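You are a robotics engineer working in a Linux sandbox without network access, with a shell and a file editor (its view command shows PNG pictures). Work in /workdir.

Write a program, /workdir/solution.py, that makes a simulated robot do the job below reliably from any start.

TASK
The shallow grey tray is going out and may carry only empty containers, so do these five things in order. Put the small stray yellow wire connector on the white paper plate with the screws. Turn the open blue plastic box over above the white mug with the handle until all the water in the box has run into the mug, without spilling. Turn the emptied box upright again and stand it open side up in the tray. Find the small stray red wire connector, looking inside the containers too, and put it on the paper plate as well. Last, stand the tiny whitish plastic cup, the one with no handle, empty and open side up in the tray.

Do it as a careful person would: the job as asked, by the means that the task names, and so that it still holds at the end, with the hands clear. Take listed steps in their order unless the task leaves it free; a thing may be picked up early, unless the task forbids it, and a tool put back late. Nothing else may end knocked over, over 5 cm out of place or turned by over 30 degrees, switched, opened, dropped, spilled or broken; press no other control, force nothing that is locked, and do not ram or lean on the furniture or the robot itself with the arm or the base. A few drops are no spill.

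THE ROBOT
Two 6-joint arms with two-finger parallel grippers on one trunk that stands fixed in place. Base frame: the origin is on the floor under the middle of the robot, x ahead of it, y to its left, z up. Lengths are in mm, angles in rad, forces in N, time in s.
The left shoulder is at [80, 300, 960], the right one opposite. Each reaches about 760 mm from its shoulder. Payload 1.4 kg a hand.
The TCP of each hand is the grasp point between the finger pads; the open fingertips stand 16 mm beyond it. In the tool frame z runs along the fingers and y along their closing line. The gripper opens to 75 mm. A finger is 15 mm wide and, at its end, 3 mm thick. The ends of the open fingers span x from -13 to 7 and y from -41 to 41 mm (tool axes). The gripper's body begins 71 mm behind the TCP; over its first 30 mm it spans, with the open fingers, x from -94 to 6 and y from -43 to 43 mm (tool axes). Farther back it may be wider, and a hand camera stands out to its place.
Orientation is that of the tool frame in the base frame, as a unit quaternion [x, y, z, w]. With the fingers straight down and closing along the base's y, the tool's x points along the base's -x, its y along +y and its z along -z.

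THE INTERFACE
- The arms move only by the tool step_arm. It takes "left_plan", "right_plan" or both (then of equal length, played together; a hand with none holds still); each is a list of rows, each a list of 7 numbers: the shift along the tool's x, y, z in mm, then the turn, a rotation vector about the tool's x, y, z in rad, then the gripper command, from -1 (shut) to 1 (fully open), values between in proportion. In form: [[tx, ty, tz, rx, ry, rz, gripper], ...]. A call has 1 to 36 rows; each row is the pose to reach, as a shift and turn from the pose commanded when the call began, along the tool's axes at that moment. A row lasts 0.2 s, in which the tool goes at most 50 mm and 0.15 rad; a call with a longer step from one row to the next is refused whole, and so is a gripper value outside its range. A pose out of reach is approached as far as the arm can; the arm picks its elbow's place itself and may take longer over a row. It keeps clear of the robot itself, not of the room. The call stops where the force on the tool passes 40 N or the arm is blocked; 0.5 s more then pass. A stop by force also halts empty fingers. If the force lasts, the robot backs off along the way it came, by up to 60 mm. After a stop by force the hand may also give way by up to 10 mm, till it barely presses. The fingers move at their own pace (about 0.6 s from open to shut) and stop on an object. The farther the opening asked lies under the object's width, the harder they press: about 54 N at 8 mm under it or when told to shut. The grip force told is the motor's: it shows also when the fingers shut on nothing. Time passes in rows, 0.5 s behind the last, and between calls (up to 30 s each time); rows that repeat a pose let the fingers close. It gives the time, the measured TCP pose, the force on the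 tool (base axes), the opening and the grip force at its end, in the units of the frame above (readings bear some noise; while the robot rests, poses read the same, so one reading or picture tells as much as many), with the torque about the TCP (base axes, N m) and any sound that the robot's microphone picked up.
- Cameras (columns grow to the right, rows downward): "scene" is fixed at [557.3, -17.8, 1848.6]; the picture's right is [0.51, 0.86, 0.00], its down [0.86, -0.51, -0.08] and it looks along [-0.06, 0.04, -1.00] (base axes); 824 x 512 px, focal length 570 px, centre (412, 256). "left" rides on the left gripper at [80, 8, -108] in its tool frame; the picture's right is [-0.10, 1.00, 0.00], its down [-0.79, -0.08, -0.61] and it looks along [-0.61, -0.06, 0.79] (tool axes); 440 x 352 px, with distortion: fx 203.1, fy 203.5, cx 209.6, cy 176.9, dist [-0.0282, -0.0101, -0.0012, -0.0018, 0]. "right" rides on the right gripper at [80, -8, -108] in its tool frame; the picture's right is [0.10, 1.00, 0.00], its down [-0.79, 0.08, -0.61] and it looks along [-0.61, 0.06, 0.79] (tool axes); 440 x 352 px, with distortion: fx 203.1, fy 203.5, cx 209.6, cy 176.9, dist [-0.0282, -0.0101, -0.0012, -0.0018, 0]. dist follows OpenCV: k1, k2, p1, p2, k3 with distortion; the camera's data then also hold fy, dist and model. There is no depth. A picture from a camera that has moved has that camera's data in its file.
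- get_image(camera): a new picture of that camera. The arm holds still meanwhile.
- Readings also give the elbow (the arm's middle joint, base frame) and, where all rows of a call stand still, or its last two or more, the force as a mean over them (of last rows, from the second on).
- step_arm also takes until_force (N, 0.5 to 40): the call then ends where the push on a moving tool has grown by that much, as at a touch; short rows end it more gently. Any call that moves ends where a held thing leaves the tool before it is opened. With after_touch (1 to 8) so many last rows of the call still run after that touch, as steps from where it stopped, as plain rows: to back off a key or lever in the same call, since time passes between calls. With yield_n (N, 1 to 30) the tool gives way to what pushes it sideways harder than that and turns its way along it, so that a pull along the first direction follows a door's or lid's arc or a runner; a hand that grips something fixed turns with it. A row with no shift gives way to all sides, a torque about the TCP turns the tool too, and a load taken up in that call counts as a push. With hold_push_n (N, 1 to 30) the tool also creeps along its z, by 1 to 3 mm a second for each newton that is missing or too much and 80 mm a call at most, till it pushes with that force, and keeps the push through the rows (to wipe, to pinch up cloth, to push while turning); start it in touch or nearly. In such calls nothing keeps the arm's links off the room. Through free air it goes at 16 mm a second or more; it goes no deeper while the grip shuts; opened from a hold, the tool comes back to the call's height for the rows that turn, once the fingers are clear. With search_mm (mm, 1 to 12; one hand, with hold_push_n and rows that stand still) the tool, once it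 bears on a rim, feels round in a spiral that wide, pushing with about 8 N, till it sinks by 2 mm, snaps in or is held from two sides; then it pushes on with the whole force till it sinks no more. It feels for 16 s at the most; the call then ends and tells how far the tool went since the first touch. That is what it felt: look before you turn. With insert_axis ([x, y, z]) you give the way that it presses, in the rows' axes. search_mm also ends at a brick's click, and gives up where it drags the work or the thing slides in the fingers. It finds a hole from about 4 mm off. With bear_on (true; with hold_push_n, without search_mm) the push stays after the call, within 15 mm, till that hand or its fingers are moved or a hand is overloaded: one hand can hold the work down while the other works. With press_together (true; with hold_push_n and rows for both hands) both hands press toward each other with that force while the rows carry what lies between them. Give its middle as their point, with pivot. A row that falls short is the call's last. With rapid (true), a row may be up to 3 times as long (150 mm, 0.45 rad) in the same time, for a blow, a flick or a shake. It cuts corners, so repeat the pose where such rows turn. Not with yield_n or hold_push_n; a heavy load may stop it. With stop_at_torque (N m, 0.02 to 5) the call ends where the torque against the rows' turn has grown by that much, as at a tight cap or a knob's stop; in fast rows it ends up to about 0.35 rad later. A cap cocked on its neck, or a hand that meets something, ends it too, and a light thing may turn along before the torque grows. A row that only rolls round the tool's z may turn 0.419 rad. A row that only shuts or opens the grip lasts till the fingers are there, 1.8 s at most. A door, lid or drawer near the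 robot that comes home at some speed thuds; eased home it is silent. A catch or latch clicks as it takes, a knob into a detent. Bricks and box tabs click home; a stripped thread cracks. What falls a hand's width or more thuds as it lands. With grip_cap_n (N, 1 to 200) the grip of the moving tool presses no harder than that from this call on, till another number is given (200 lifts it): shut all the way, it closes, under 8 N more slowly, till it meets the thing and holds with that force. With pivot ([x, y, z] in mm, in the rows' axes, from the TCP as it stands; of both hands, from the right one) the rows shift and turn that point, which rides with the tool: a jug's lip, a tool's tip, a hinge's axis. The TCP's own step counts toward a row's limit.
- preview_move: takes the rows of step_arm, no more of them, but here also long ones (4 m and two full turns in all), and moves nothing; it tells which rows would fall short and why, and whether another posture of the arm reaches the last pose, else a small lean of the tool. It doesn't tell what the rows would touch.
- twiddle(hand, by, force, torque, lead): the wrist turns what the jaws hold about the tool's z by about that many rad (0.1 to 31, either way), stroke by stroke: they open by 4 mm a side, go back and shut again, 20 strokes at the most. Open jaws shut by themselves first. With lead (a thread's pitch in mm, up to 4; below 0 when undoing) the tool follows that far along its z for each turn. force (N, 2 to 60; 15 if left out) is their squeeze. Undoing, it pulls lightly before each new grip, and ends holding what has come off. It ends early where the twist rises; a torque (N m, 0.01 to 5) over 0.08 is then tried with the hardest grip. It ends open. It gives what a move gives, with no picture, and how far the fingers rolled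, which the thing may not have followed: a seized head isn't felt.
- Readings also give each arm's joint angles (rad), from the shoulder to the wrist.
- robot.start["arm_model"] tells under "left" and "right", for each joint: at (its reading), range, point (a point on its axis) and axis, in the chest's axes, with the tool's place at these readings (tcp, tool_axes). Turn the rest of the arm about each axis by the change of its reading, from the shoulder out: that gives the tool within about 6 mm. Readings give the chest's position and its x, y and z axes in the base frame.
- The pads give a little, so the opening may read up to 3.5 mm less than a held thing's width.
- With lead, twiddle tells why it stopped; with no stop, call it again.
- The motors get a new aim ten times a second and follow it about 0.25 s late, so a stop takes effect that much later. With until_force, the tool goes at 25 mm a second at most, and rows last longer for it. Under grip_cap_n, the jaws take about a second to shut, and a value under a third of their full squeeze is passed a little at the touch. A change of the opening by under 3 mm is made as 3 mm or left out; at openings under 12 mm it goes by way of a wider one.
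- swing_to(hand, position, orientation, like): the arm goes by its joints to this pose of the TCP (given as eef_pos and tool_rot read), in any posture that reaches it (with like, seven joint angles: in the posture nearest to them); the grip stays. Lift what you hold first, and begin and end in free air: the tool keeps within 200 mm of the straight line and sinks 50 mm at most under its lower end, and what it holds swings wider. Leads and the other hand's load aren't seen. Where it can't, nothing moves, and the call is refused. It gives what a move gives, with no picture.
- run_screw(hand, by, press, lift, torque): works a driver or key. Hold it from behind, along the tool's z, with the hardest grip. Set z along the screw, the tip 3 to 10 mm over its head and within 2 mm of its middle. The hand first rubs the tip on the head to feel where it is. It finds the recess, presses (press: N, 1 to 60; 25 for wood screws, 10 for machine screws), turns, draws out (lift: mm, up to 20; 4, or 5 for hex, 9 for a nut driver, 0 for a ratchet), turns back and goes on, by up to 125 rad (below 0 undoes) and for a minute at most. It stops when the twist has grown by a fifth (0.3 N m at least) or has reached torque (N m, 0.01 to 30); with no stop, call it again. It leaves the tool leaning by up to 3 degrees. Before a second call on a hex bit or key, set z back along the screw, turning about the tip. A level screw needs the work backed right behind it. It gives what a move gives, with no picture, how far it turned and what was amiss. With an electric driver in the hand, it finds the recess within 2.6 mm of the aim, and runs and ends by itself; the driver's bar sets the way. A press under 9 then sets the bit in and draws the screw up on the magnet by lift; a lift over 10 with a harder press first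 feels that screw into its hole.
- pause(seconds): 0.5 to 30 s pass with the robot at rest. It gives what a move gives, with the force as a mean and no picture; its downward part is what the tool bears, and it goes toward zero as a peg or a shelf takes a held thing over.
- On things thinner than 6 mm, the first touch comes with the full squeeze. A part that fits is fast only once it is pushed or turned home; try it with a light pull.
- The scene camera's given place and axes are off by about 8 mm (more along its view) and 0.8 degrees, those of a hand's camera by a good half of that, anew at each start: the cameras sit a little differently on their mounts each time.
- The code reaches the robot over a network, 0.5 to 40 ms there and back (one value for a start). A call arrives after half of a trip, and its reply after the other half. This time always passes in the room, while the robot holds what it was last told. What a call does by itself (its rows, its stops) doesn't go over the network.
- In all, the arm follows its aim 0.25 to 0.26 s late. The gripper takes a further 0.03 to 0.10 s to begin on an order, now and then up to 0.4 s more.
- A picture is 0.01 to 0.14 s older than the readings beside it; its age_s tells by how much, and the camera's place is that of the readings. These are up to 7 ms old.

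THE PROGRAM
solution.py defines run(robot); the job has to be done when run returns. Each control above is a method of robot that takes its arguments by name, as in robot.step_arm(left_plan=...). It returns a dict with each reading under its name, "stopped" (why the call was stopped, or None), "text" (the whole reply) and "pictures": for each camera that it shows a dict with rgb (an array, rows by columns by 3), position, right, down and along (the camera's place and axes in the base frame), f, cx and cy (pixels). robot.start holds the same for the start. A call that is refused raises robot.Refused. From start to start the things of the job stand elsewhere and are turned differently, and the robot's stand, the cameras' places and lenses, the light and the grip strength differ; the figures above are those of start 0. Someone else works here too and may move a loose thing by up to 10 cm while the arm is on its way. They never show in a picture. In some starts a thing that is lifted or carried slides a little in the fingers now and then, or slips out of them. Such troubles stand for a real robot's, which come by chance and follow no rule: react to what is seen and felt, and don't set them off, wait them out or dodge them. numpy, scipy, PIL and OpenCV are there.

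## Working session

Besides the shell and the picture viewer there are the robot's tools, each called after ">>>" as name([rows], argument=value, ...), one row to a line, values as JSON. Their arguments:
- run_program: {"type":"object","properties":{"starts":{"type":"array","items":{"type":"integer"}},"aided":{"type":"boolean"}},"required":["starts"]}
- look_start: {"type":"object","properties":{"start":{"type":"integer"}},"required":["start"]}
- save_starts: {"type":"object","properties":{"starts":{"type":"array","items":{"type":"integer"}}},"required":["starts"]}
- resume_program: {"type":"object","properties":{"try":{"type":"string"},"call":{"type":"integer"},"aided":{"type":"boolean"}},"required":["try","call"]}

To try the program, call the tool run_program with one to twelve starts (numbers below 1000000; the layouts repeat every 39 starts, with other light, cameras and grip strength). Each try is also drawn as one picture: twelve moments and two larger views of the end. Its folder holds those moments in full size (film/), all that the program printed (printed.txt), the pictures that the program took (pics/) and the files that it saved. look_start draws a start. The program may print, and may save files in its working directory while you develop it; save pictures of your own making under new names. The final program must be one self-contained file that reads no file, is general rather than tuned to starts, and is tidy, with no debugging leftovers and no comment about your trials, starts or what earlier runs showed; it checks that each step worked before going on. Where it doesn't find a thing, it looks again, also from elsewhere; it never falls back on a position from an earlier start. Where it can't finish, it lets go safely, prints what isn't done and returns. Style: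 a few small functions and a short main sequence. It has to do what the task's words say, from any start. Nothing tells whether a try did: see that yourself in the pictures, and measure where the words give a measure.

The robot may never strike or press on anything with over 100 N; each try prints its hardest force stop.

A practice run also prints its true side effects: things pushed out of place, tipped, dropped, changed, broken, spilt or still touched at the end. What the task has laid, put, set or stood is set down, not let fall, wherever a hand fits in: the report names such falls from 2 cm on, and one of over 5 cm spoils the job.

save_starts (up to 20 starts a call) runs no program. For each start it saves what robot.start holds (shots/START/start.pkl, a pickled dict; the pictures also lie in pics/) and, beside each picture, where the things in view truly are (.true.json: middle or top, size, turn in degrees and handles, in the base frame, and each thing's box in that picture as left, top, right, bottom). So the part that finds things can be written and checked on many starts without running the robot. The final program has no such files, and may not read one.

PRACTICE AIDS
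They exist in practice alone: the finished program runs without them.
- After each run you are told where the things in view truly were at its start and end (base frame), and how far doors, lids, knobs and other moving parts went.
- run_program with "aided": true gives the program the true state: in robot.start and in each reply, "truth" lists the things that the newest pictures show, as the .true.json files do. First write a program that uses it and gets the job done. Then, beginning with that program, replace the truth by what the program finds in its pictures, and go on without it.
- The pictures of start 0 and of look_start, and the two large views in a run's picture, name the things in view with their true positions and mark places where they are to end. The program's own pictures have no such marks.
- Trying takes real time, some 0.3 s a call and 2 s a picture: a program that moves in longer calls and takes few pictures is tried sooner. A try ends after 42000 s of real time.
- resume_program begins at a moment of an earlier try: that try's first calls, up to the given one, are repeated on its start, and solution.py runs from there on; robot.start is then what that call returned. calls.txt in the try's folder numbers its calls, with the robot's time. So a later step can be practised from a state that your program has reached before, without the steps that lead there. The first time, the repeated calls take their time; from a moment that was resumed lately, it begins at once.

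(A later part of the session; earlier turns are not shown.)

>>> run_program(starts=[41,66,53,76,44,45,46,47,48,49,51,52])

```text
start 41: the program ran to its end; ended at 274 s after 133 calls; force stops 0; side effects: none; picture: runs/010_start41/film.png
truly, at the start (base frame, mm): wire connector middle [495.0, 42.0, 764.0], turned 135.0 degrees; paper plate middle [680.0, -122.0, 757.0], turned 135.0 degrees; single outlet box middle [580.0, 287.0, 782.0], turned -176.0 degrees; mug middle [672.0, 151.0, 795.0], turned -42.0 degrees; fixings tray middle [495.0, 42.0, 767.0], turned 135.0 degrees; wire connector middle [370.0, -161.0, 764.0], turned 135.0 degrees; small cup middle [370.0, -161.0, 763.0], turned 135.0 degrees; cleated plank top middle [522.0, -218.0, 719.0], turned 135.0 degrees; drink can middle [463.0, -164.0, 808.0], turned 150.0 degrees; wooden stake middle [476.0, -443.0, 755.0], turned 138.0 degrees; wooden stake middle [570.0, -360.0, 755.0], turned 141.0 degrees; work glove middle [226.0, -199.0, 754.0]; wood screw middle [629.0, -144.0, 756.0], turned 135.0 degrees; wood screw middle [674.0, -163.0, 756.0], turned 150.0 degrees; wood screw middle [650.0, -117.0, 756.0], turned 125.0 degrees; wood screw middle [694.0, -136.0, 756.0], turned 140.0 degrees
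truly, at the end (base frame, mm): wire connector middle [617.0, -114.0, 765.0], turned 135.0 degrees; paper plate middle [680.0, -122.0, 757.0], turned 135.0 degrees; single outlet box middle [460.0, 79.0, 786.0], turned -48.0 degrees; mug middle [672.0, 151.0, 795.0], turned -42.0 degrees; fixings tray middle [494.0, 43.0, 767.0], turned 135.0 degrees; wire connector middle [662.0, -183.0, 765.0], turned 59.0 degrees; small cup middle [516.0, 9.0, 767.0], turned 174.0 degrees; wooden stake middle [476.0, -443.0, 755.0], turned 138.0 degrees
42 76 Setback: there is no way to turn the box over above the mug.
44 80 Setback: there is no way to turn the box over above the mug.
133 274 The job is done.
133 274 real 1509

start 66: the program ran to its end; ended at 267 s after 138 calls; force stops 0; side effects: none; picture: runs/010_start66/film.png
truly, at the start (base frame, mm): wire connector middle [495.0, 42.0, 764.0], turned 135.0 degrees; paper plate middle [680.0, -122.0, 757.0], turned 135.0 degrees; single outlet box middle [658.0, 264.0, 783.0], turned 168.0 degrees; mug middle [619.0, 123.0, 795.0], turned 156.0 degrees; fixings tray middle [495.0, 42.0, 767.0], turned 135.0 degrees; wire connector middle [370.0, -161.0, 764.0], turned 135.0 degrees; small cup middle [370.0, -161.0, 763.0], turned 135.0 degrees; cleated plank top middle [522.0, -218.0, 719.0], turned 135.0 degrees; drink can middle [463.0, -164.0, 808.0], turned 150.0 degrees; wooden stake middle [476.0, -443.0, 755.0], turned 138.0 degrees; wooden stake middle [570.0, -360.0, 755.0], turned 141.0 degrees; work glove middle [226.0, -199.0, 754.0]; wood screw middle [629.0, -144.0, 756.0], turned 135.0 degrees; wood screw middle [674.0, -163.0, 756.0], turned 150.0 degrees; wood screw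 middle [650.0, -117.0, 756.0], turned 125.0 degrees; wood screw middle [694.0, -136.0, 756.0], turned 140.0 degrees
truly, at the end (base frame, mm): wire connector middle [632.0, -122.0, 765.0], turned 166.0 degrees; paper plate middle [680.0, -122.0, 757.0], turned 135.0 degrees; single outlet box middle [464.0, 79.0, 786.0], turned 134.0 degrees; mug middle [619.0, 123.0, 795.0], turned 156.0 degrees; fixings tray middle [495.0, 43.0, 767.0], turned 135.0 degrees; wire connector middle [673.0, -182.0, 765.0], turned 97.0 degrees; small cup middle [517.0, -5.0, 767.0], turned -174.0 degrees; work glove middle [58.0, -428.0, 754.0]; wooden stake middle [476.0, -443.0, 755.0], turned 138.0 degrees
138 267 The job is done.
138 267 real 1493

start 53: the program ran to its end; ended at 124 s after 60 calls; force stops 0; side effects: ebox1 tipped; spilled 34 ml or g; mug was pushed out of place; ebox1 is still touched; mug is still touched; something was spilt; picture: runs/010_start53/film.png
truly, at the start (base frame, mm): wire connector middle [424.0, 42.0, 764.0], turned 135.0 degrees; paper plate middle [610.0, -122.0, 757.0], turned 135.0 degrees; single outlet box middle [521.0, 260.0, 782.0], turned -33.0 degrees; mug middle [640.0, 117.0, 795.0], turned 143.0 degrees; fixings tray middle [424.0, 42.0, 767.0], turned 135.0 degrees; wire connector middle [299.0, -161.0, 764.0], turned 135.0 degrees; small cup middle [299.0, -161.0, 763.0], turned 135.0 degrees; drink can middle [393.0, -164.0, 808.0], turned 150.0 degrees; wooden stake middle [499.0, -360.0, 755.0], turned 141.0 degrees; cleated plank top middle [451.0, -218.0, 719.0], turned 135.0 degrees; wooden stake middle [405.0, -443.0, 755.0], turned 138.0 degrees; wood screw middle [559.0, -144.0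, 756.0], turned 135.0 degrees; wood screw middle [603.0, -163.0, 756.0], turned 150.0 degrees; wood screw middle [579.0, -117.0, 756.0], turned 125.0 degrees; work glove middle [155.0, -199.0, 754.0]; wood screw middle [624.0, -136.0, 756.0], turned 140.0 degrees
truly, at the end (base frame, mm): wire connector middle [617.0, -75.0, 765.0], turned 152.0 degrees; paper plate middle [610.0, -122.0, 757.0], turned 135.0 degrees; single outlet box middle [603.0, 203.0, 810.0], turned -159.0 degrees; mug middle [657.0, 103.0, 804.0], turned 172.0 degrees; fixings tray middle [424.0, 42.0, 767.0], turned 135.0 degrees; wire connector middle [299.0, -161.0, 764.0], turned 135.0 degrees; small cup middle [299.0, -161.0, 763.0], turned 135.0 degrees; layout sheet middle [660.0, 395.0, 748.0], its own corners [[831.0, 436.0, 748.0], [664.0, 572.0, 745.0], [488.0, 355.0, 747.0], [656.0, 219.0, 744.0]], 100% lying open; wood screw middle [616.0, -101.0, 756.0], turned 155.0 degrees; wood screw middle [659.0, -115.0, 756.0], turned 145.0 degrees; wood screw middle [579.0, -117.0, 756.0], turned 125.0 degrees; wood screw middle [624.0, -136.0, 756.0], turned 140.0 degrees; wood screw middle [559.0, -144.0, 756.0], turned 135.0 degrees; wood screw middle [603.0, -163.0, 756.0], turned 150.0 degrees; wooden stake middle [405.0, -443.0, 755.0], turned 138.0 degrees; tape measure middle [854.0, -147.0, 769.0], turned 135.0 degrees
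58 124   ! None ["left hand out of reach, approached as far as the arm can: row 22 (row 22: the arm can't take that pose from this posture; short by 3.0 mm and 0.07 rad)"]
Traceback (most recent call last):
  File "/workdir/dev/sol.py", line 826, in play
    reply = self.robot.step_arm(**{self.side + '_plan': np.array(rows).tolist()}, **options)
  File "/workdir/dev/harness.py", line 12, in call
    r=f(**kw); LOG.append((k,kw,r)); STATE['n']=STATE.get('n',0)+1
Refused: row 1 steps farther than a row can; nothing moved

During handling of the above exception, another exception occurred:

Traceback (most recent call last):
  File "/workdir/dev/sol.py", line 826, in play
    reply = self.robot.step_arm(**{self.side + '_plan': np.array(rows).tolist()}, **options)
  File "/workdir/dev/harness.py", line 12, in call
    r=f(**kw); LOG.append((k,kw,r)); STATE['n']=STATE.get('n',0)+1
Refused: row 1 steps farther than a row can; nothing moved
58 124 real 837

start 76: the program ran to its end; ended at 281 s after 138 calls; force stops 0; side effects: none; picture: runs/010_start76/film.png
truly, at the start (base frame, mm): wire connector middle [424.0, 42.0, 764.0], turned 135.0 degrees; paper plate middle [610.0, -122.0, 757.0], turned 135.0 degrees; single outlet box middle [533.0, 188.0, 782.0], turned -40.0 degrees; mug middle [600.0, 93.0, 795.0], turned -45.0 degrees; fixings tray middle [424.0, 42.0, 767.0], turned 135.0 degrees; wire connector middle [299.0, -161.0, 764.0], turned 135.0 degrees; small cup middle [299.0, -161.0, 763.0], turned 135.0 degrees; drink can middle [393.0, -164.0, 808.0], turned 150.0 degrees; wooden stake middle [499.0, -360.0, 755.0], turned 141.0 degrees; cleated plank top middle [451.0, -218.0, 719.0], turned 135.0 degrees; wooden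 stake middle [405.0, -443.0, 755.0], turned 138.0 degrees; wood screw middle [559.0, -144.0, 756.0], turned 135.0 degrees; wood screw middle [603.0, -163.0, 756.0], turned 150.0 degrees; wood screw middle [579.0, -117.0, 756.0], turned 125.0 degrees; work glove middle [155.0, -199.0, 754.0]; wood screw middle [624.0, -136.0, 756.0], turned 140.0 degrees
truly, at the end (base frame, mm): wire connector middle [619.0, -77.0, 765.0], turned 121.0 degrees; paper plate middle [610.0, -122.0, 757.0], turned 135.0 degrees; single outlet box middle [388.0, 74.0, 786.0], turned -46.0 degrees; mug middle [600.0, 93.0, 795.0], turned -45.0 degrees; fixings tray middle [424.0, 42.0, 767.0], turned 135.0 degrees; wire connector middle [583.0, -77.0, 765.0], turned 92.0 degrees; small cup middle [437.0, 3.0, 767.0], turned -35.0 degrees; wooden stake middle [405.0, -443.0, 755.0], turned 138.0 degrees
138 281 The job is done.
138 281 real 1476

start 44: the program ran to its end; ended at 202 s after 96 calls; force stops 0; side effects: seltzer can tipped; seltzer can was pushed out of place; picture: runs/010_start44/film.png
truly, at the start (base frame, mm): wire connector middle [460.0, 78.0, 764.0], turned 135.0 degrees; paper plate middle [645.0, -86.0, 757.0], turned 135.0 degrees; single outlet box middle [492.0, 250.0, 782.0], turned 33.0 degrees; mug middle [589.0, 153.0, 795.0], turned -128.0 degrees; fixings tray middle [460.0, 78.0, 767.0], turned 135.0 degrees; wire connector middle [334.0, -126.0, 764.0], turned 135.0 degrees; small cup middle [334.0, -126.0, 763.0], turned 135.0 degrees; wooden stake middle [440.0, -408.0, 755.0], turned 138.0 degrees; cleated plank top middle [487.0, -183.0, 719.0], turned 135.0 degrees; wooden stake middle [535.0, -325.0, 755.0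], turned 141.0 degrees; drink can middle [428.0, -128.0, 808.0], turned 150.0 degrees; work glove middle [191.0, -164.0, 754.0]; wood screw middle [594.0, -109.0, 756.0], turned 135.0 degrees; wood screw middle [639.0, -128.0, 756.0], turned 150.0 degrees; wood screw middle [614.0, -81.0, 756.0], turned 125.0 degrees; layout sheet middle [695.0, 431.0, 748.0], its own corners [[867.0, 471.0, 748.0], [699.0, 607.0, 745.0], [523.0, 390.0, 747.0], [691.0, 254.0, 744.0]], 100% lying open
truly, at the end (base frame, mm): wire connector middle [637.0, -147.0, 765.0], turned 165.0 degrees; paper plate middle [645.0, -86.0, 757.0], turned 135.0 degrees; single outlet box middle [422.0, 121.0, 786.0], turned 140.0 degrees; mug middle [589.0, 153.0, 795.0], turned -128.0 degrees; fixings tray middle [462.0, 90.0, 767.0], turned 141.0 degrees; wire connector middle [598.0, -85.0, 765.0], turned 88.0 degrees; small cup middle [300.0, -87.0, 763.0], turned 157.0 degrees; layout sheet middle [695.0, 431.0, 748.0], its own corners [[867.0, 471.0, 748.0], [699.0, 607.0, 745.0], [523.0, 390.0, 747.0], [691.0, 254.0, 744.0]], 100% lying open; drink can middle [410.0, -32.0, 780.0], turned -95.0 degrees; wood screw middle [652.0, -65.0, 756.0], turned 155.0 degrees; wood screw middle [615.0, -81.0, 756.0], turned 125.0 degrees; wood screw middle [594.0, -109.0, 756.0], turned 135.0 degrees; wood screw middle [695.0, -79.0, 756.0], turned 145.0 degrees; wood screw middle [659.0, -100.0, 756.0], turned 140.0 degrees; wooden stake middle [440.0, -408.0, 755.0], turned 138.0 degrees; wood screw middle [639.0, -128.0, 756.0], turned 150.0 degrees
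94 197 Setback: the cup is not where it was.
95 202   ! None ['left hand out of reach, approached as far as the arm can: row 18 (row 18: joint 4 at its end (1 is at the shoulder); short by 10.0 mm and 0.035 rad)']
Traceback (most recent call last):
  File "/workdir/dev/sol.py", line 826, in play
    reply = self.robot.step_arm(**{self.side + '_plan': np.array(rows).tolist()}, **options)
  File "/workdir/dev/harness.py", line 12, in call
    r=f(**kw); LOG.append((k,kw,r)); STATE['n']=STATE.get('n',0)+1
Refused: row 1 steps farther than a row can; nothing moved
95 202 real 1221

start 45: the program ran to its end; ended at 230 s after 104 calls; force stops 0; side effects: seltzer can tipped; seltzer can was pushed out of place; picture: runs/010_start45/film.png
truly, at the start (base frame, mm): wire connector middle [460.0, 78.0, 764.0], turned 135.0 degrees; paper plate middle [645.0, -86.0, 757.0], turned 135.0 degrees; single outlet box middle [538.0, 322.0, 782.0], turned -149.0 degrees; mug middle [598.0, 175.0, 795.0], turned -167.0 degrees; fixings tray middle [460.0, 78.0, 767.0], turned 135.0 degrees; wire connector middle [334.0, -126.0, 764.0], turned 135.0 degrees; small cup middle [334.0, -126.0, 763.0], turned 135.0 degrees; wooden stake middle [440.0, -408.0, 755.0], turned 138.0 degrees; cleated plank top middle [487.0, -183.0, 719.0], turned 135.0 degrees; wooden stake middle [535.0, -325.0, 755.0], turned 141.0 degrees; drink can middle [428.0, -128.0, 808.0], turned 150.0 degrees; work glove middle [191.0, -164.0, 754.0]; wood screw middle [594.0, -109.0, 756.0], turned 135.0 degrees; wood screw middle [639.0, -128.0, 756.0], turned 150.0 degrees; wood screw middle [614.0, -81.0, 756.0], turned 125.0 degrees; layout sheet middle [695.0, 431.0,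 748.0], its own corners [[867.0, 471.0, 748.0], [699.0, 607.0, 745.0], [523.0, 390.0, 747.0], [691.0, 254.0, 744.0]], 100% lying open
truly, at the end (base frame, mm): wire connector middle [594.0, -88.0, 765.0], turned 135.0 degrees; paper plate middle [645.0, -86.0, 757.0], turned 135.0 degrees; single outlet box middle [426.0, 113.0, 786.0], turned -47.0 degrees; mug middle [598.0, 175.0, 795.0], turned -167.0 degrees; fixings tray middle [460.0, 78.0, 767.0], turned 135.0 degrees; wire connector middle [636.0, -149.0, 765.0], turned 58.0 degrees; small cup middle [302.0, -102.0, 763.0], turned 144.0 degrees; wooden stake middle [440.0, -408.0, 755.0], turned 138.0 degrees; work glove middle [23.0, -393.0, 754.0]
87 184 Setback: no clear way for the left hand.
88 184 Setback: no clear way for the left hand.
92 200 Setback: the cup is not where it was.
96 211 Setback: there is no way to take the red.
97 211 Setback: there is no way to take the red.
98 211 Setback: there is no way to take the red.
99 211 Setback: there is no way to take the red.
100 211 Setback: there is no way to take the red.
101 211 Setback: there is no way to take the red.
102 211 Setback: there is no way to take the red.
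103 211 Setback: there is no way to take the red.
104 211 Not done: the red to the plate; the cup to the tray.
104 211 real 1338

start 46: the program ran to its end; ended at 233 s after 113 calls; force stops 0; side effects: none; picture: runs/010_start46/film.png
truly, at the start (base frame, mm): wire connector middle [424.0, 42.0, 764.0], turned 135.0 degrees; paper plate middle [610.0, -122.0, 757.0], turned 135.0 degrees; single outlet box middle [470.0, 201.0, 782.0], turned -45.0 degrees; mug middle [580.0, 115.0, 795.0], turned 32.0 degrees; fixings tray middle [424.0, 42.0, 767.0], turned 135.0 degrees; wire connector middle [299.0, -161.0, 764.0], turned 135.0 degrees; small cup middle [299.0, -161.0, 763.0], turned 135.0 degrees; drink can middle [393.0, -164.0, 808.0], turned 150.0 degrees; wooden stake middle [499.0, -360.0, 755.0], turned 141.0 degrees; cleated plank top middle [451.0, -218.0, 719.0], turned 135.0 degrees; wooden stake middle [405.0, -443.0, 755.0], turned 138.0 degrees; wood screw middle [559.0, -144.0, 756.0], turned 135.0 degrees; wood screw middle [603.0, -163.0, 756.0], turned 150.0 degrees; wood screw middle [579.0, -117.0, 756.0], turned 125.0 degrees; work glove middle [155.0, -199.0, 754.0]; wood screw middle [624.0, -136.0, 756.0], turned 140.0 degrees
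truly, at the end (base frame, mm): wire connector middle [612.0, -76.0, 765.0], turned 46.0 degrees; paper plate middle [610.0, -122.0, 757.0], turned 135.0 degrees; single outlet box middle [388.0, 78.0, 786.0], turned -47.0 degrees; mug middle [580.0, 115.0, 795.0], turned 32.0 degrees; fixings tray middle [424.0, 42.0, 767.0], turned 135.0 degrees; wire connector middle [560.0, -121.0, 765.0], turned -108.0 degrees; small cup middle [452.0, 2.0, 767.0], turned -79.0 degrees; wooden stake middle [405.0, -443.0, 755.0], turned 138.0 degrees
113 233 The job is done.
113 233 real 1415

start 47: the program ran to its end; ended at 226 s after 106 calls; force stops 0; side effects: none; picture: runs/010_start47/film.png
truly, at the start (base frame, mm): wire connector middle [460.0, 7.0, 764.0], turned 135.0 degrees; paper plate middle [645.0, -157.0, 757.0], turned 135.0 degrees; single outlet box middle [532.0, 146.0, 782.0], turned 100.0 degrees; mug middle [635.0, 58.0, 795.0], turned -45.0 degrees; fixings tray middle [460.0, 7.0, 767.0], turned 135.0 degrees; wire connector middle [334.0, -196.0, 764.0], turned 135.0 degrees; small cup middle [334.0, -196.0, 763.0], turned 135.0 degrees; drink can middle [428.0, -199.0, 808.0], turned 150.0 degrees; cleated plank top middle [487.0, -254.0, 719.0], turned 135.0 degrees; wooden stake middle [535.0, -396.0, 755.0], turned 141.0 degrees; wooden stake middle [440.0, -478.0, 755.0], turned 138.0 degrees; work glove middle [191.0, -235.0, 754.0]; wood screw middle [594.0, -180.0, 756.0], turned 135.0 degrees; wood screw middle [614.0, -152.0, 756.0], turned 125.0 degrees; wood screw middle [639.0, -199.0, 756.0], turned 150.0 degrees; wood screw middle [659.0, -171.0, 756.0], turned 140.0 degrees
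truly, at the end (base frame, mm): wire connector middle [614.0, -114.0, 765.0], turned 165.0 degrees; paper plate middle [645.0, -157.0, 757.0], turned 135.0 degrees; single outlet box middle [420.0, 38.0, 786.0], turned 131.0 degrees; mug middle [635.0, 58.0, 795.0], turned -45.0 degrees; fixings tray middle [459.0, 7.0, 767.0], turned 135.0 degrees; wire connector middle [597.0, -159.0, 765.0], turned 44.0 degrees; small cup middle [479.0, -40.0, 767.0], turned 132.0 degrees; wooden stake middle [440.0, -478.0, 755.0], turned 138.0 degrees; work glove middle [23.0, -464.0, 754.0]; cleated plank top middle [487.0, -254.0, 719.0], turned 135.0 degrees
106 226 The job is done.
106 226 real 1354

start 48: the program ran to its end; ended at 219 s after 103 calls; force stops 0; side effects: none; picture: runs/010_start48/film.png
truly, at the start (base frame, mm): wire connector middle [460.0, 78.0, 764.0], turned 135.0 degrees; paper plate middle [645.0, -86.0, 757.0], turned 135.0 degrees; single outlet box middle [535.0, 321.0, 782.0], turned -119.0 degrees; mug middle [575.0, 172.0, 795.0], turned -141.0 degrees; fixings tray middle [460.0, 78.0, 767.0], turned 135.0 degrees; wire connector middle [334.0, -126.0, 764.0], turned 135.0 degrees; small cup middle [334.0, -126.0, 763.0], turned 135.0 degrees; wooden stake middle [440.0, -408.0, 755.0], turned 138.0 degrees; cleated plank top middle [487.0, -183.0, 719.0], turned 135.0 degrees; wooden stake middle [535.0, -325.0, 755.0], turned 141.0 degrees; drink can middle [428.0, -128.0, 808.0], turned 150.0 degrees; work glove middle [191.0, -164.0, 754.0]; wood screw middle [594.0, -109.0, 756.0], turned 135.0 degrees; wood screw middle [639.0, -128.0, 756.0], turned 150.0 degrees; wood screw middle [614.0, -81.0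, 756.0], turned 125.0 degrees; wood screw middle [659.0, -100.0, 756.0], turned 140.0 degrees
truly, at the end (base frame, mm): wire connector middle [614.0, -44.0, 765.0], turned 136.0 degrees; paper plate middle [645.0, -86.0, 757.0], turned 135.0 degrees; single outlet box middle [433.0, 107.0, 786.0], turned -46.0 degrees; mug middle [575.0, 172.0, 795.0], turned -141.0 degrees; fixings tray middle [460.0, 78.0, 767.0], turned 135.0 degrees; wire connector middle [598.0, -86.0, 765.0], turned 95.0 degrees; small cup middle [498.0, 47.0, 767.0], turned 170.0 degrees; wooden stake middle [440.0, -408.0, 755.0], turned 138.0 degrees; work glove middle [23.0, -393.0, 754.0]
103 219 The job is done.
103 219 real 1200

start 49: the program ran to its end; ended at 234 s after 108 calls; force stops 0; side effects: none; picture: runs/010_start49/film.png
truly, at the start (base frame, mm): wire connector middle [424.0, 42.0, 764.0], turned 135.0 degrees; paper plate middle [610.0, -122.0, 757.0], turned 135.0 degrees; single outlet box middle [462.0, 208.0, 782.0], turned 60.0 degrees; mug middle [578.0, 133.0, 795.0], turned -62.0 degrees; fixings tray middle [424.0, 42.0, 767.0], turned 135.0 degrees; wire connector middle [299.0, -161.0, 764.0], turned 135.0 degrees; small cup middle [299.0, -161.0, 763.0], turned 135.0 degrees; drink can middle [393.0, -164.0, 808.0], turned 150.0 degrees; wooden stake middle [499.0, -360.0, 755.0], turned 141.0 degrees; cleated plank top middle [451.0, -218.0, 719.0], turned 135.0 degrees; wooden stake middle [405.0, -443.0, 755.0], turned 138.0 degrees; wood screw middle [559.0, -144.0, 756.0], turned 135.0 degrees; wood screw middle [603.0, -163.0, 756.0], turned 150.0 degrees; wood screw middle [579.0, -117.0, 756.0], turned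 125.0 degrees; work glove middle [155.0, -199.0, 754.0]; wood screw middle [624.0, -136.0, 756.0], turned 140.0 degrees
truly, at the end (base frame, mm): wire connector middle [604.0, -79.0, 765.0], turned 89.0 degrees; paper plate middle [610.0, -122.0, 757.0], turned 135.0 degrees; single outlet box middle [397.0, 71.0, 786.0], turned 136.0 degrees; mug middle [578.0, 133.0, 795.0], turned -62.0 degrees; fixings tray middle [424.0, 42.0, 767.0], turned 135.0 degrees; wire connector middle [550.0, -111.0, 765.0], turned -104.0 degrees; small cup middle [457.0, 13.0, 767.0], turned -60.0 degrees; wooden stake middle [405.0, -443.0, 755.0], turned 138.0 degrees; work glove middle [-13.0, -428.0, 754.0]; cleated plank top middle [451.0, -218.0, 719.0], turned 135.0 degrees
99 217   ! None ['right hand out of reach, approached as far as the arm can: row 2 (row 2: joint 4 at its end (1 is at the shoulder); short by 11.0 mm and 0.035 rad)']
108 234 The job is done.
108 234 real 1410

start 51: the program ran to its end; ended at 226 s after 106 calls; force stops 0; side effects: none; picture: runs/010_start51/film.png
truly, at the start (base frame, mm): wire connector middle [424.0, 42.0, 764.0], turned 135.0 degrees; paper plate middle [610.0, -122.0, 757.0], turned 135.0 degrees; single outlet box middle [559.0, 293.0, 783.0], turned -40.0 degrees; mug middle [571.0, 132.0, 795.0], turned 135.0 degrees; fixings tray middle [424.0, 42.0, 767.0], turned 135.0 degrees; wire connector middle [299.0, -161.0, 764.0], turned 135.0 degrees; small cup middle [299.0, -161.0, 763.0], turned 135.0 degrees; drink can middle [393.0, -164.0, 808.0], turned 150.0 degrees; wooden stake middle [499.0, -360.0, 755.0], turned 141.0 degrees; cleated plank top middle [451.0, -218.0, 719.0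], turned 135.0 degrees; wooden stake middle [405.0, -443.0, 755.0], turned 138.0 degrees; wood screw middle [559.0, -144.0, 756.0], turned 135.0 degrees; wood screw middle [603.0, -163.0, 756.0], turned 150.0 degrees; wood screw middle [579.0, -117.0, 756.0], turned 125.0 degrees; work glove middle [155.0, -199.0, 754.0]; wood screw middle [624.0, -136.0, 756.0], turned 140.0 degrees
truly, at the end (base frame, mm): wire connector middle [606.0, -80.0, 765.0], turned 121.0 degrees; paper plate middle [610.0, -122.0, 757.0], turned 135.0 degrees; single outlet box middle [387.0, 77.0, 786.0], turned -46.0 degrees; mug middle [571.0, 132.0, 795.0], turned 135.0 degrees; fixings tray middle [424.0, 42.0, 767.0], turned 135.0 degrees; wire connector middle [603.0, -183.0, 765.0], turned 71.0 degrees; small cup middle [433.0, 6.0, 767.0], turned -48.0 degrees; wooden stake middle [405.0, -443.0, 755.0], turned 138.0 degrees; cleated plank top middle [451.0, -218.0, 719.0], turned 135.0 degrees
106 226 The job is done.
106 226 real 1388

start 52: the program ran to its end; ended at 241 s after 115 calls; force stops 0; side effects: none; picture: runs/010_start52/film.png
truly, at the start (base frame, mm): wire connector middle [389.0, 7.0, 764.0], turned 135.0 degrees; paper plate middle [574.0, -157.0, 757.0], turned 135.0 degrees; single outlet box middle [539.0, 241.0, 783.0], turned 165.0 degrees; mug middle [608.0, 63.0, 795.0], turned -47.0 degrees; fixings tray middle [389.0, 7.0, 767.0], turned 135.0 degrees; wire connector middle [264.0, -196.0, 764.0], turned 135.0 degrees; small cup middle [264.0, -196.0, 763.0], turned 135.0 degrees; drink can middle [357.0, -199.0, 808.0], turned 150.0 degrees; wooden stake middle [464.0, -396.0, 755.0], turned 141.0 degrees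; cleated plank top middle [416.0, -254.0, 719.0], turned 135.0 degrees; wooden stake middle [370.0, -478.0, 755.0], turned 138.0 degrees; wood screw middle [523.0, -180.0, 756.0], turned 135.0 degrees; wood screw middle [568.0, -199.0, 756.0], turned 150.0 degrees; wood screw middle [544.0, -152.0, 756.0], turned 125.0 degrees; wood screw middle [588.0, -171.0, 756.0], turned 140.0 degrees; layout sheet middle [624.0, 360.0, 748.0], its own corners [[796.0, 400.0, 748.0], [628.0, 536.0, 745.0], [453.0, 320.0, 747.0], [620.0, 184.0, 744.0]], 100% lying open
truly, at the end (base frame, mm): wire connector middle [582.0, -109.0, 765.0], turned 106.0 degrees; paper plate middle [574.0, -157.0, 757.0], turned 135.0 degrees; single outlet box middle [361.0, 36.0, 786.0], turned -29.0 degrees; mug middle [608.0, 63.0, 795.0], turned -47.0 degrees; fixings tray middle [389.0, 7.0, 767.0], turned 135.0 degrees; wire connector middle [537.0, -110.0, 765.0], turned -89.0 degrees; small cup middle [420.0, -12.0, 767.0], turned -154.0 degrees; wooden stake middle [370.0, -478.0, 755.0], turned 138.0 degrees; cleated plank top middle [416.0, -254.0, 719.0], turned 135.0 degrees; wooden stake middle [464.0, -396.0, 755.0], turned 141.0 degrees
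115 241 The job is done.
115 241 real 1342
```

```bash
cd /workdir; sed -n '/PICK box/,$p' runs/010_start53/trace.txt | cut -c1-120; echo; sed -n '/^6[0-9] .*SURVEY/,$p' runs/010_start44/trace.txt | cut -c1-190 | grep -v slide; echo;  sed -n '/^6[0-9] .*SURVEY/,$p' runs/010_start45/trace.txt | cut -c1-190 | grep -v slide | head -32; grep -h -E "SURVEY" runs/010_start4[45]/trace.txt | head -1
```

```text
35 59 PICK box left 6.2 (-0 -50 0) open 75.0
37 67  look l 153 (2.1 -2.5 -5.8) 0.6 w 75.0
37 67   check box 0.41 (0.4 0.2) -0.6 
38 69  slide (-0.1 -1.1 0.1) F (1 1 2)
39 69  look l 165 (-0.0 0.1 0.1) 0.1 w 75.0
39 69   check box 0.38 (0.0 -0.9) -1.0 
40 72  slide (0.1 1.4 -0.4) F (1 -1 2)
41 73  fingers (0, 200) 56.5 50.8
42 76  slide (-5.2 1.4 -8.6) F (0 0 -4)
43 76   gauge 0.68 (-1.1 0.6 -0.3) (-1.8 0.4 -0.2) tilt 3
43 76  look l 77 (-0.4 -0.6 -0.4) 0.1 w 56.5
46 85   gauge 0.59 (-0.9 -0.6 2.7) (1.5 -5.3 -0.1) tilt 5
46 85  look l 102 (-2.7 -0.5 -0.9) 2.4 w 56.5
46 85   check mug - (0.0 0.0) 0.0 
48 88  slide (1.0 0.3 -0.1) F (-7 2 -2)
50 94   gauge 0.48 (-0.0 0.0 2.4) (0.2 -3.4 0.3) tilt 27
50 94  look l 121 (1.6 0.5 0.3) 0.5 w 56.5
50 94   check mug 0.23 (-1.5 -3.6) 0.0 
52 98  slide (-83.3 26.2 -110.5) F (-5 2 2)
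54 104   gauge 0.46 (0.1 0.5 -0.3) (-0.4 0.0 0.4) tilt 68
54 104  look l 94 (2.3 1.2 3.9) 0.6 w 56.5
56 111   gauge 0.50 (-0.8 -2.4 0.6) (2.3 -0.4 0.9) tilt 96
56 111  look l 103 (-0.3 -2.3 2.6) 0.9 w 56.3
58 124   ! None ["left hand out of reach, approached as far as the arm can: row 22 (row 22: the arm can't take that pose
58 124 real 837

68 141 SURVEY pla 1.05/0.61, tra 0.78/0.55, box 0.90/0.47 MOVED 5, mug 1.05/0.48, can 0.65/-, cup 0.34/0.42, yel 0.69/-, red 0.63/- blue 0.87
68 141 PICK red right 2.4 (90 -32 0) open 25
70 150  look r 184 (4.0 0.1 2.8) 1.1 w 25.0
70 150   check red 0.87 (0.7 -1.4) 0.0 
74 155  look r 144 (-0.2 0.3 0.4) 0.2 w 25.0
74 155   check red 0.94 (0.0 -3.5) 0.0 
79 163  fingers (0, 15) 12.5 10.2
81 165  look r 142 (1.2 1.0 0.5) 0.5 w 12.5
83 170  look r 156 (0.8 0.1 0.1) 0.1 w 12.5
83 170   check plate 0.29 (-0.1 0.4) 0.0 
86 173  look r 181 (-0.0 -0.0 -0.4) 0.4 w 12.5
86 173   check plate 0.49 (0.5 0.1) 0.0 
88 177  fingers (25,) 24.6 0.1
91 185 SURVEY pla 1.06/0.60, tra 0.78/0.55, box 0.91/0.47, mug 1.03/0.48, can 0.65/-, cup 0.31/0.42 MOVED 6, yel 0.71/-, red 0.71/- blue 0.85
91 185 PICK cup left 0.4 (-165 6 0) open 69
94 197  look l 167 (4.3 -1.3 -2.9) 0.5 w 69.0
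94 197   check cup 0.19 (0.0 0.0) 0.0 
94 197 Setback: the cup is not where it was.
95 202   ! None ['left hand out of reach, approached as far as the arm can: row 18 (row 18: joint 4 at its end (1 is at the shoulder); short by 10.0 mm and 0.035 rad)']
95 202 real 1221

65 139 SURVEY pla 1.23/0.65, tra 0.75/0.62, box 0.94/0.51, mug 1.07/0.57, can 0.40/-, cup 0.36/0.46, yel 0.61/-, red 0.60/- blue 0.91
65 139 PICK red right 2.7 (90 -32 0) open 25
67 148  look r 152 (-0.7 -0.8 -2.2) 1.0 w 25.5
67 148   check red 0.93 (-1.4 -4.9) 0.0 
70 153  look r 125 (-1.1 0.2 -0.3) 0.7 w 25.5
70 153   check red 0.95 (-0.7 -2.8) 0.0 
75 160  fingers (0, 15) 13.8 13.9
77 163  look r 120 (0.2 0.3 0.1) 0.1 w 13.8
79 169  look r 207 (-0.3 2.9 0.9) 0.6 w 13.8
79 169   check plate 0.42 (-0.0 -0.6) 0.0 
82 172  look r 176 (0.5 -1.4 0.4) 0.5 w 13.8
82 172   check plate 0.57 (-0.6 0.5) 0.0 
84 176  fingers (25,) 24.8 0.1
87 184 SURVEY pla 1.23/0.65, tra 0.76/0.62, box 0.95/0.50, mug 1.07/0.56, can 0.41/-, cup 0.15/0.44 MOVED 9, yel 0.60/-, red 0.66/- blue 0.93
87 184 PICK cup left 0.7 (-165 6 0) open 69
87 184 Setback: no clear way for the left hand.
88 184 SURVEY pla 1.23/0.65, tra 0.75/0.62, box 0.95/0.50, mug 1.07/0.57, can 0.42/-, cup 0.32/0.44, yel 0.61/-, red 0.66/- blue 0.90
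88 184 PICK cup left 0.7 (-165 6 0) open 69
88 184 Setback: no clear way for the left hand.
89 184 SURVEY pla 1.23/0.65, tra 0.75/0.62, box 0.95/0.50, mug 1.07/0.56, can 0.41/-, cup 0.31/0.44, yel 0.60/-, red 0.66/- blue 0.90
89 184 PICK cup left 0.7 (-135 0 11) open 69
92 200  look l 116 (4.7 -0.4 -5.1) 1.2 w 69.0
92 200   check cup 0.10 (0.0 0.0) 0.0 
92 200 Setback: the cup is not where it was.
96 211 SURVEY pla 1.22/0.65, tra 0.76/0.62, box 0.94/0.50, mug 1.07/0.57, can 0.23/- MOVED 101, cup 0.00/0.04 UNSEEN, yel 0.60/-, red 0.72/- MOVED 255 blue 0.89
96 211 PICK red left inf None open 25
96 211 Setback: there is no way to take the red.
97 211 SURVEY pla 1.23/0.65, tra 0.76/0.62, box 0.94/0.50, mug 1.07/0.56, can 0.47/-, cup 0.00/0.06 UNSEEN, yel 0.60/-, red 0.71/- blue 0.87
97 211 PICK red left inf None open 25
97 211 Setback: there is no way to take the red.
98 211 SURVEY pla 1.22/0.65, tra 0.75/0.62, box 0.95/0.51, mug 1.07/0.57, can 0.47/-, cup 0.00/0.11 UNSEEN, yel 0.61/-, red 0.70/- blue 0.89
98 211 PICK red left inf None open 25
12 11 SURVEY pla 1.07/0.61, tra 1.12/0.57, box 0.86/0.55, mug 1.05/0.47, can 0.64/-, cup 0.35/0.42, yel 0.81/-, red 0.64/- blue 0.00
```

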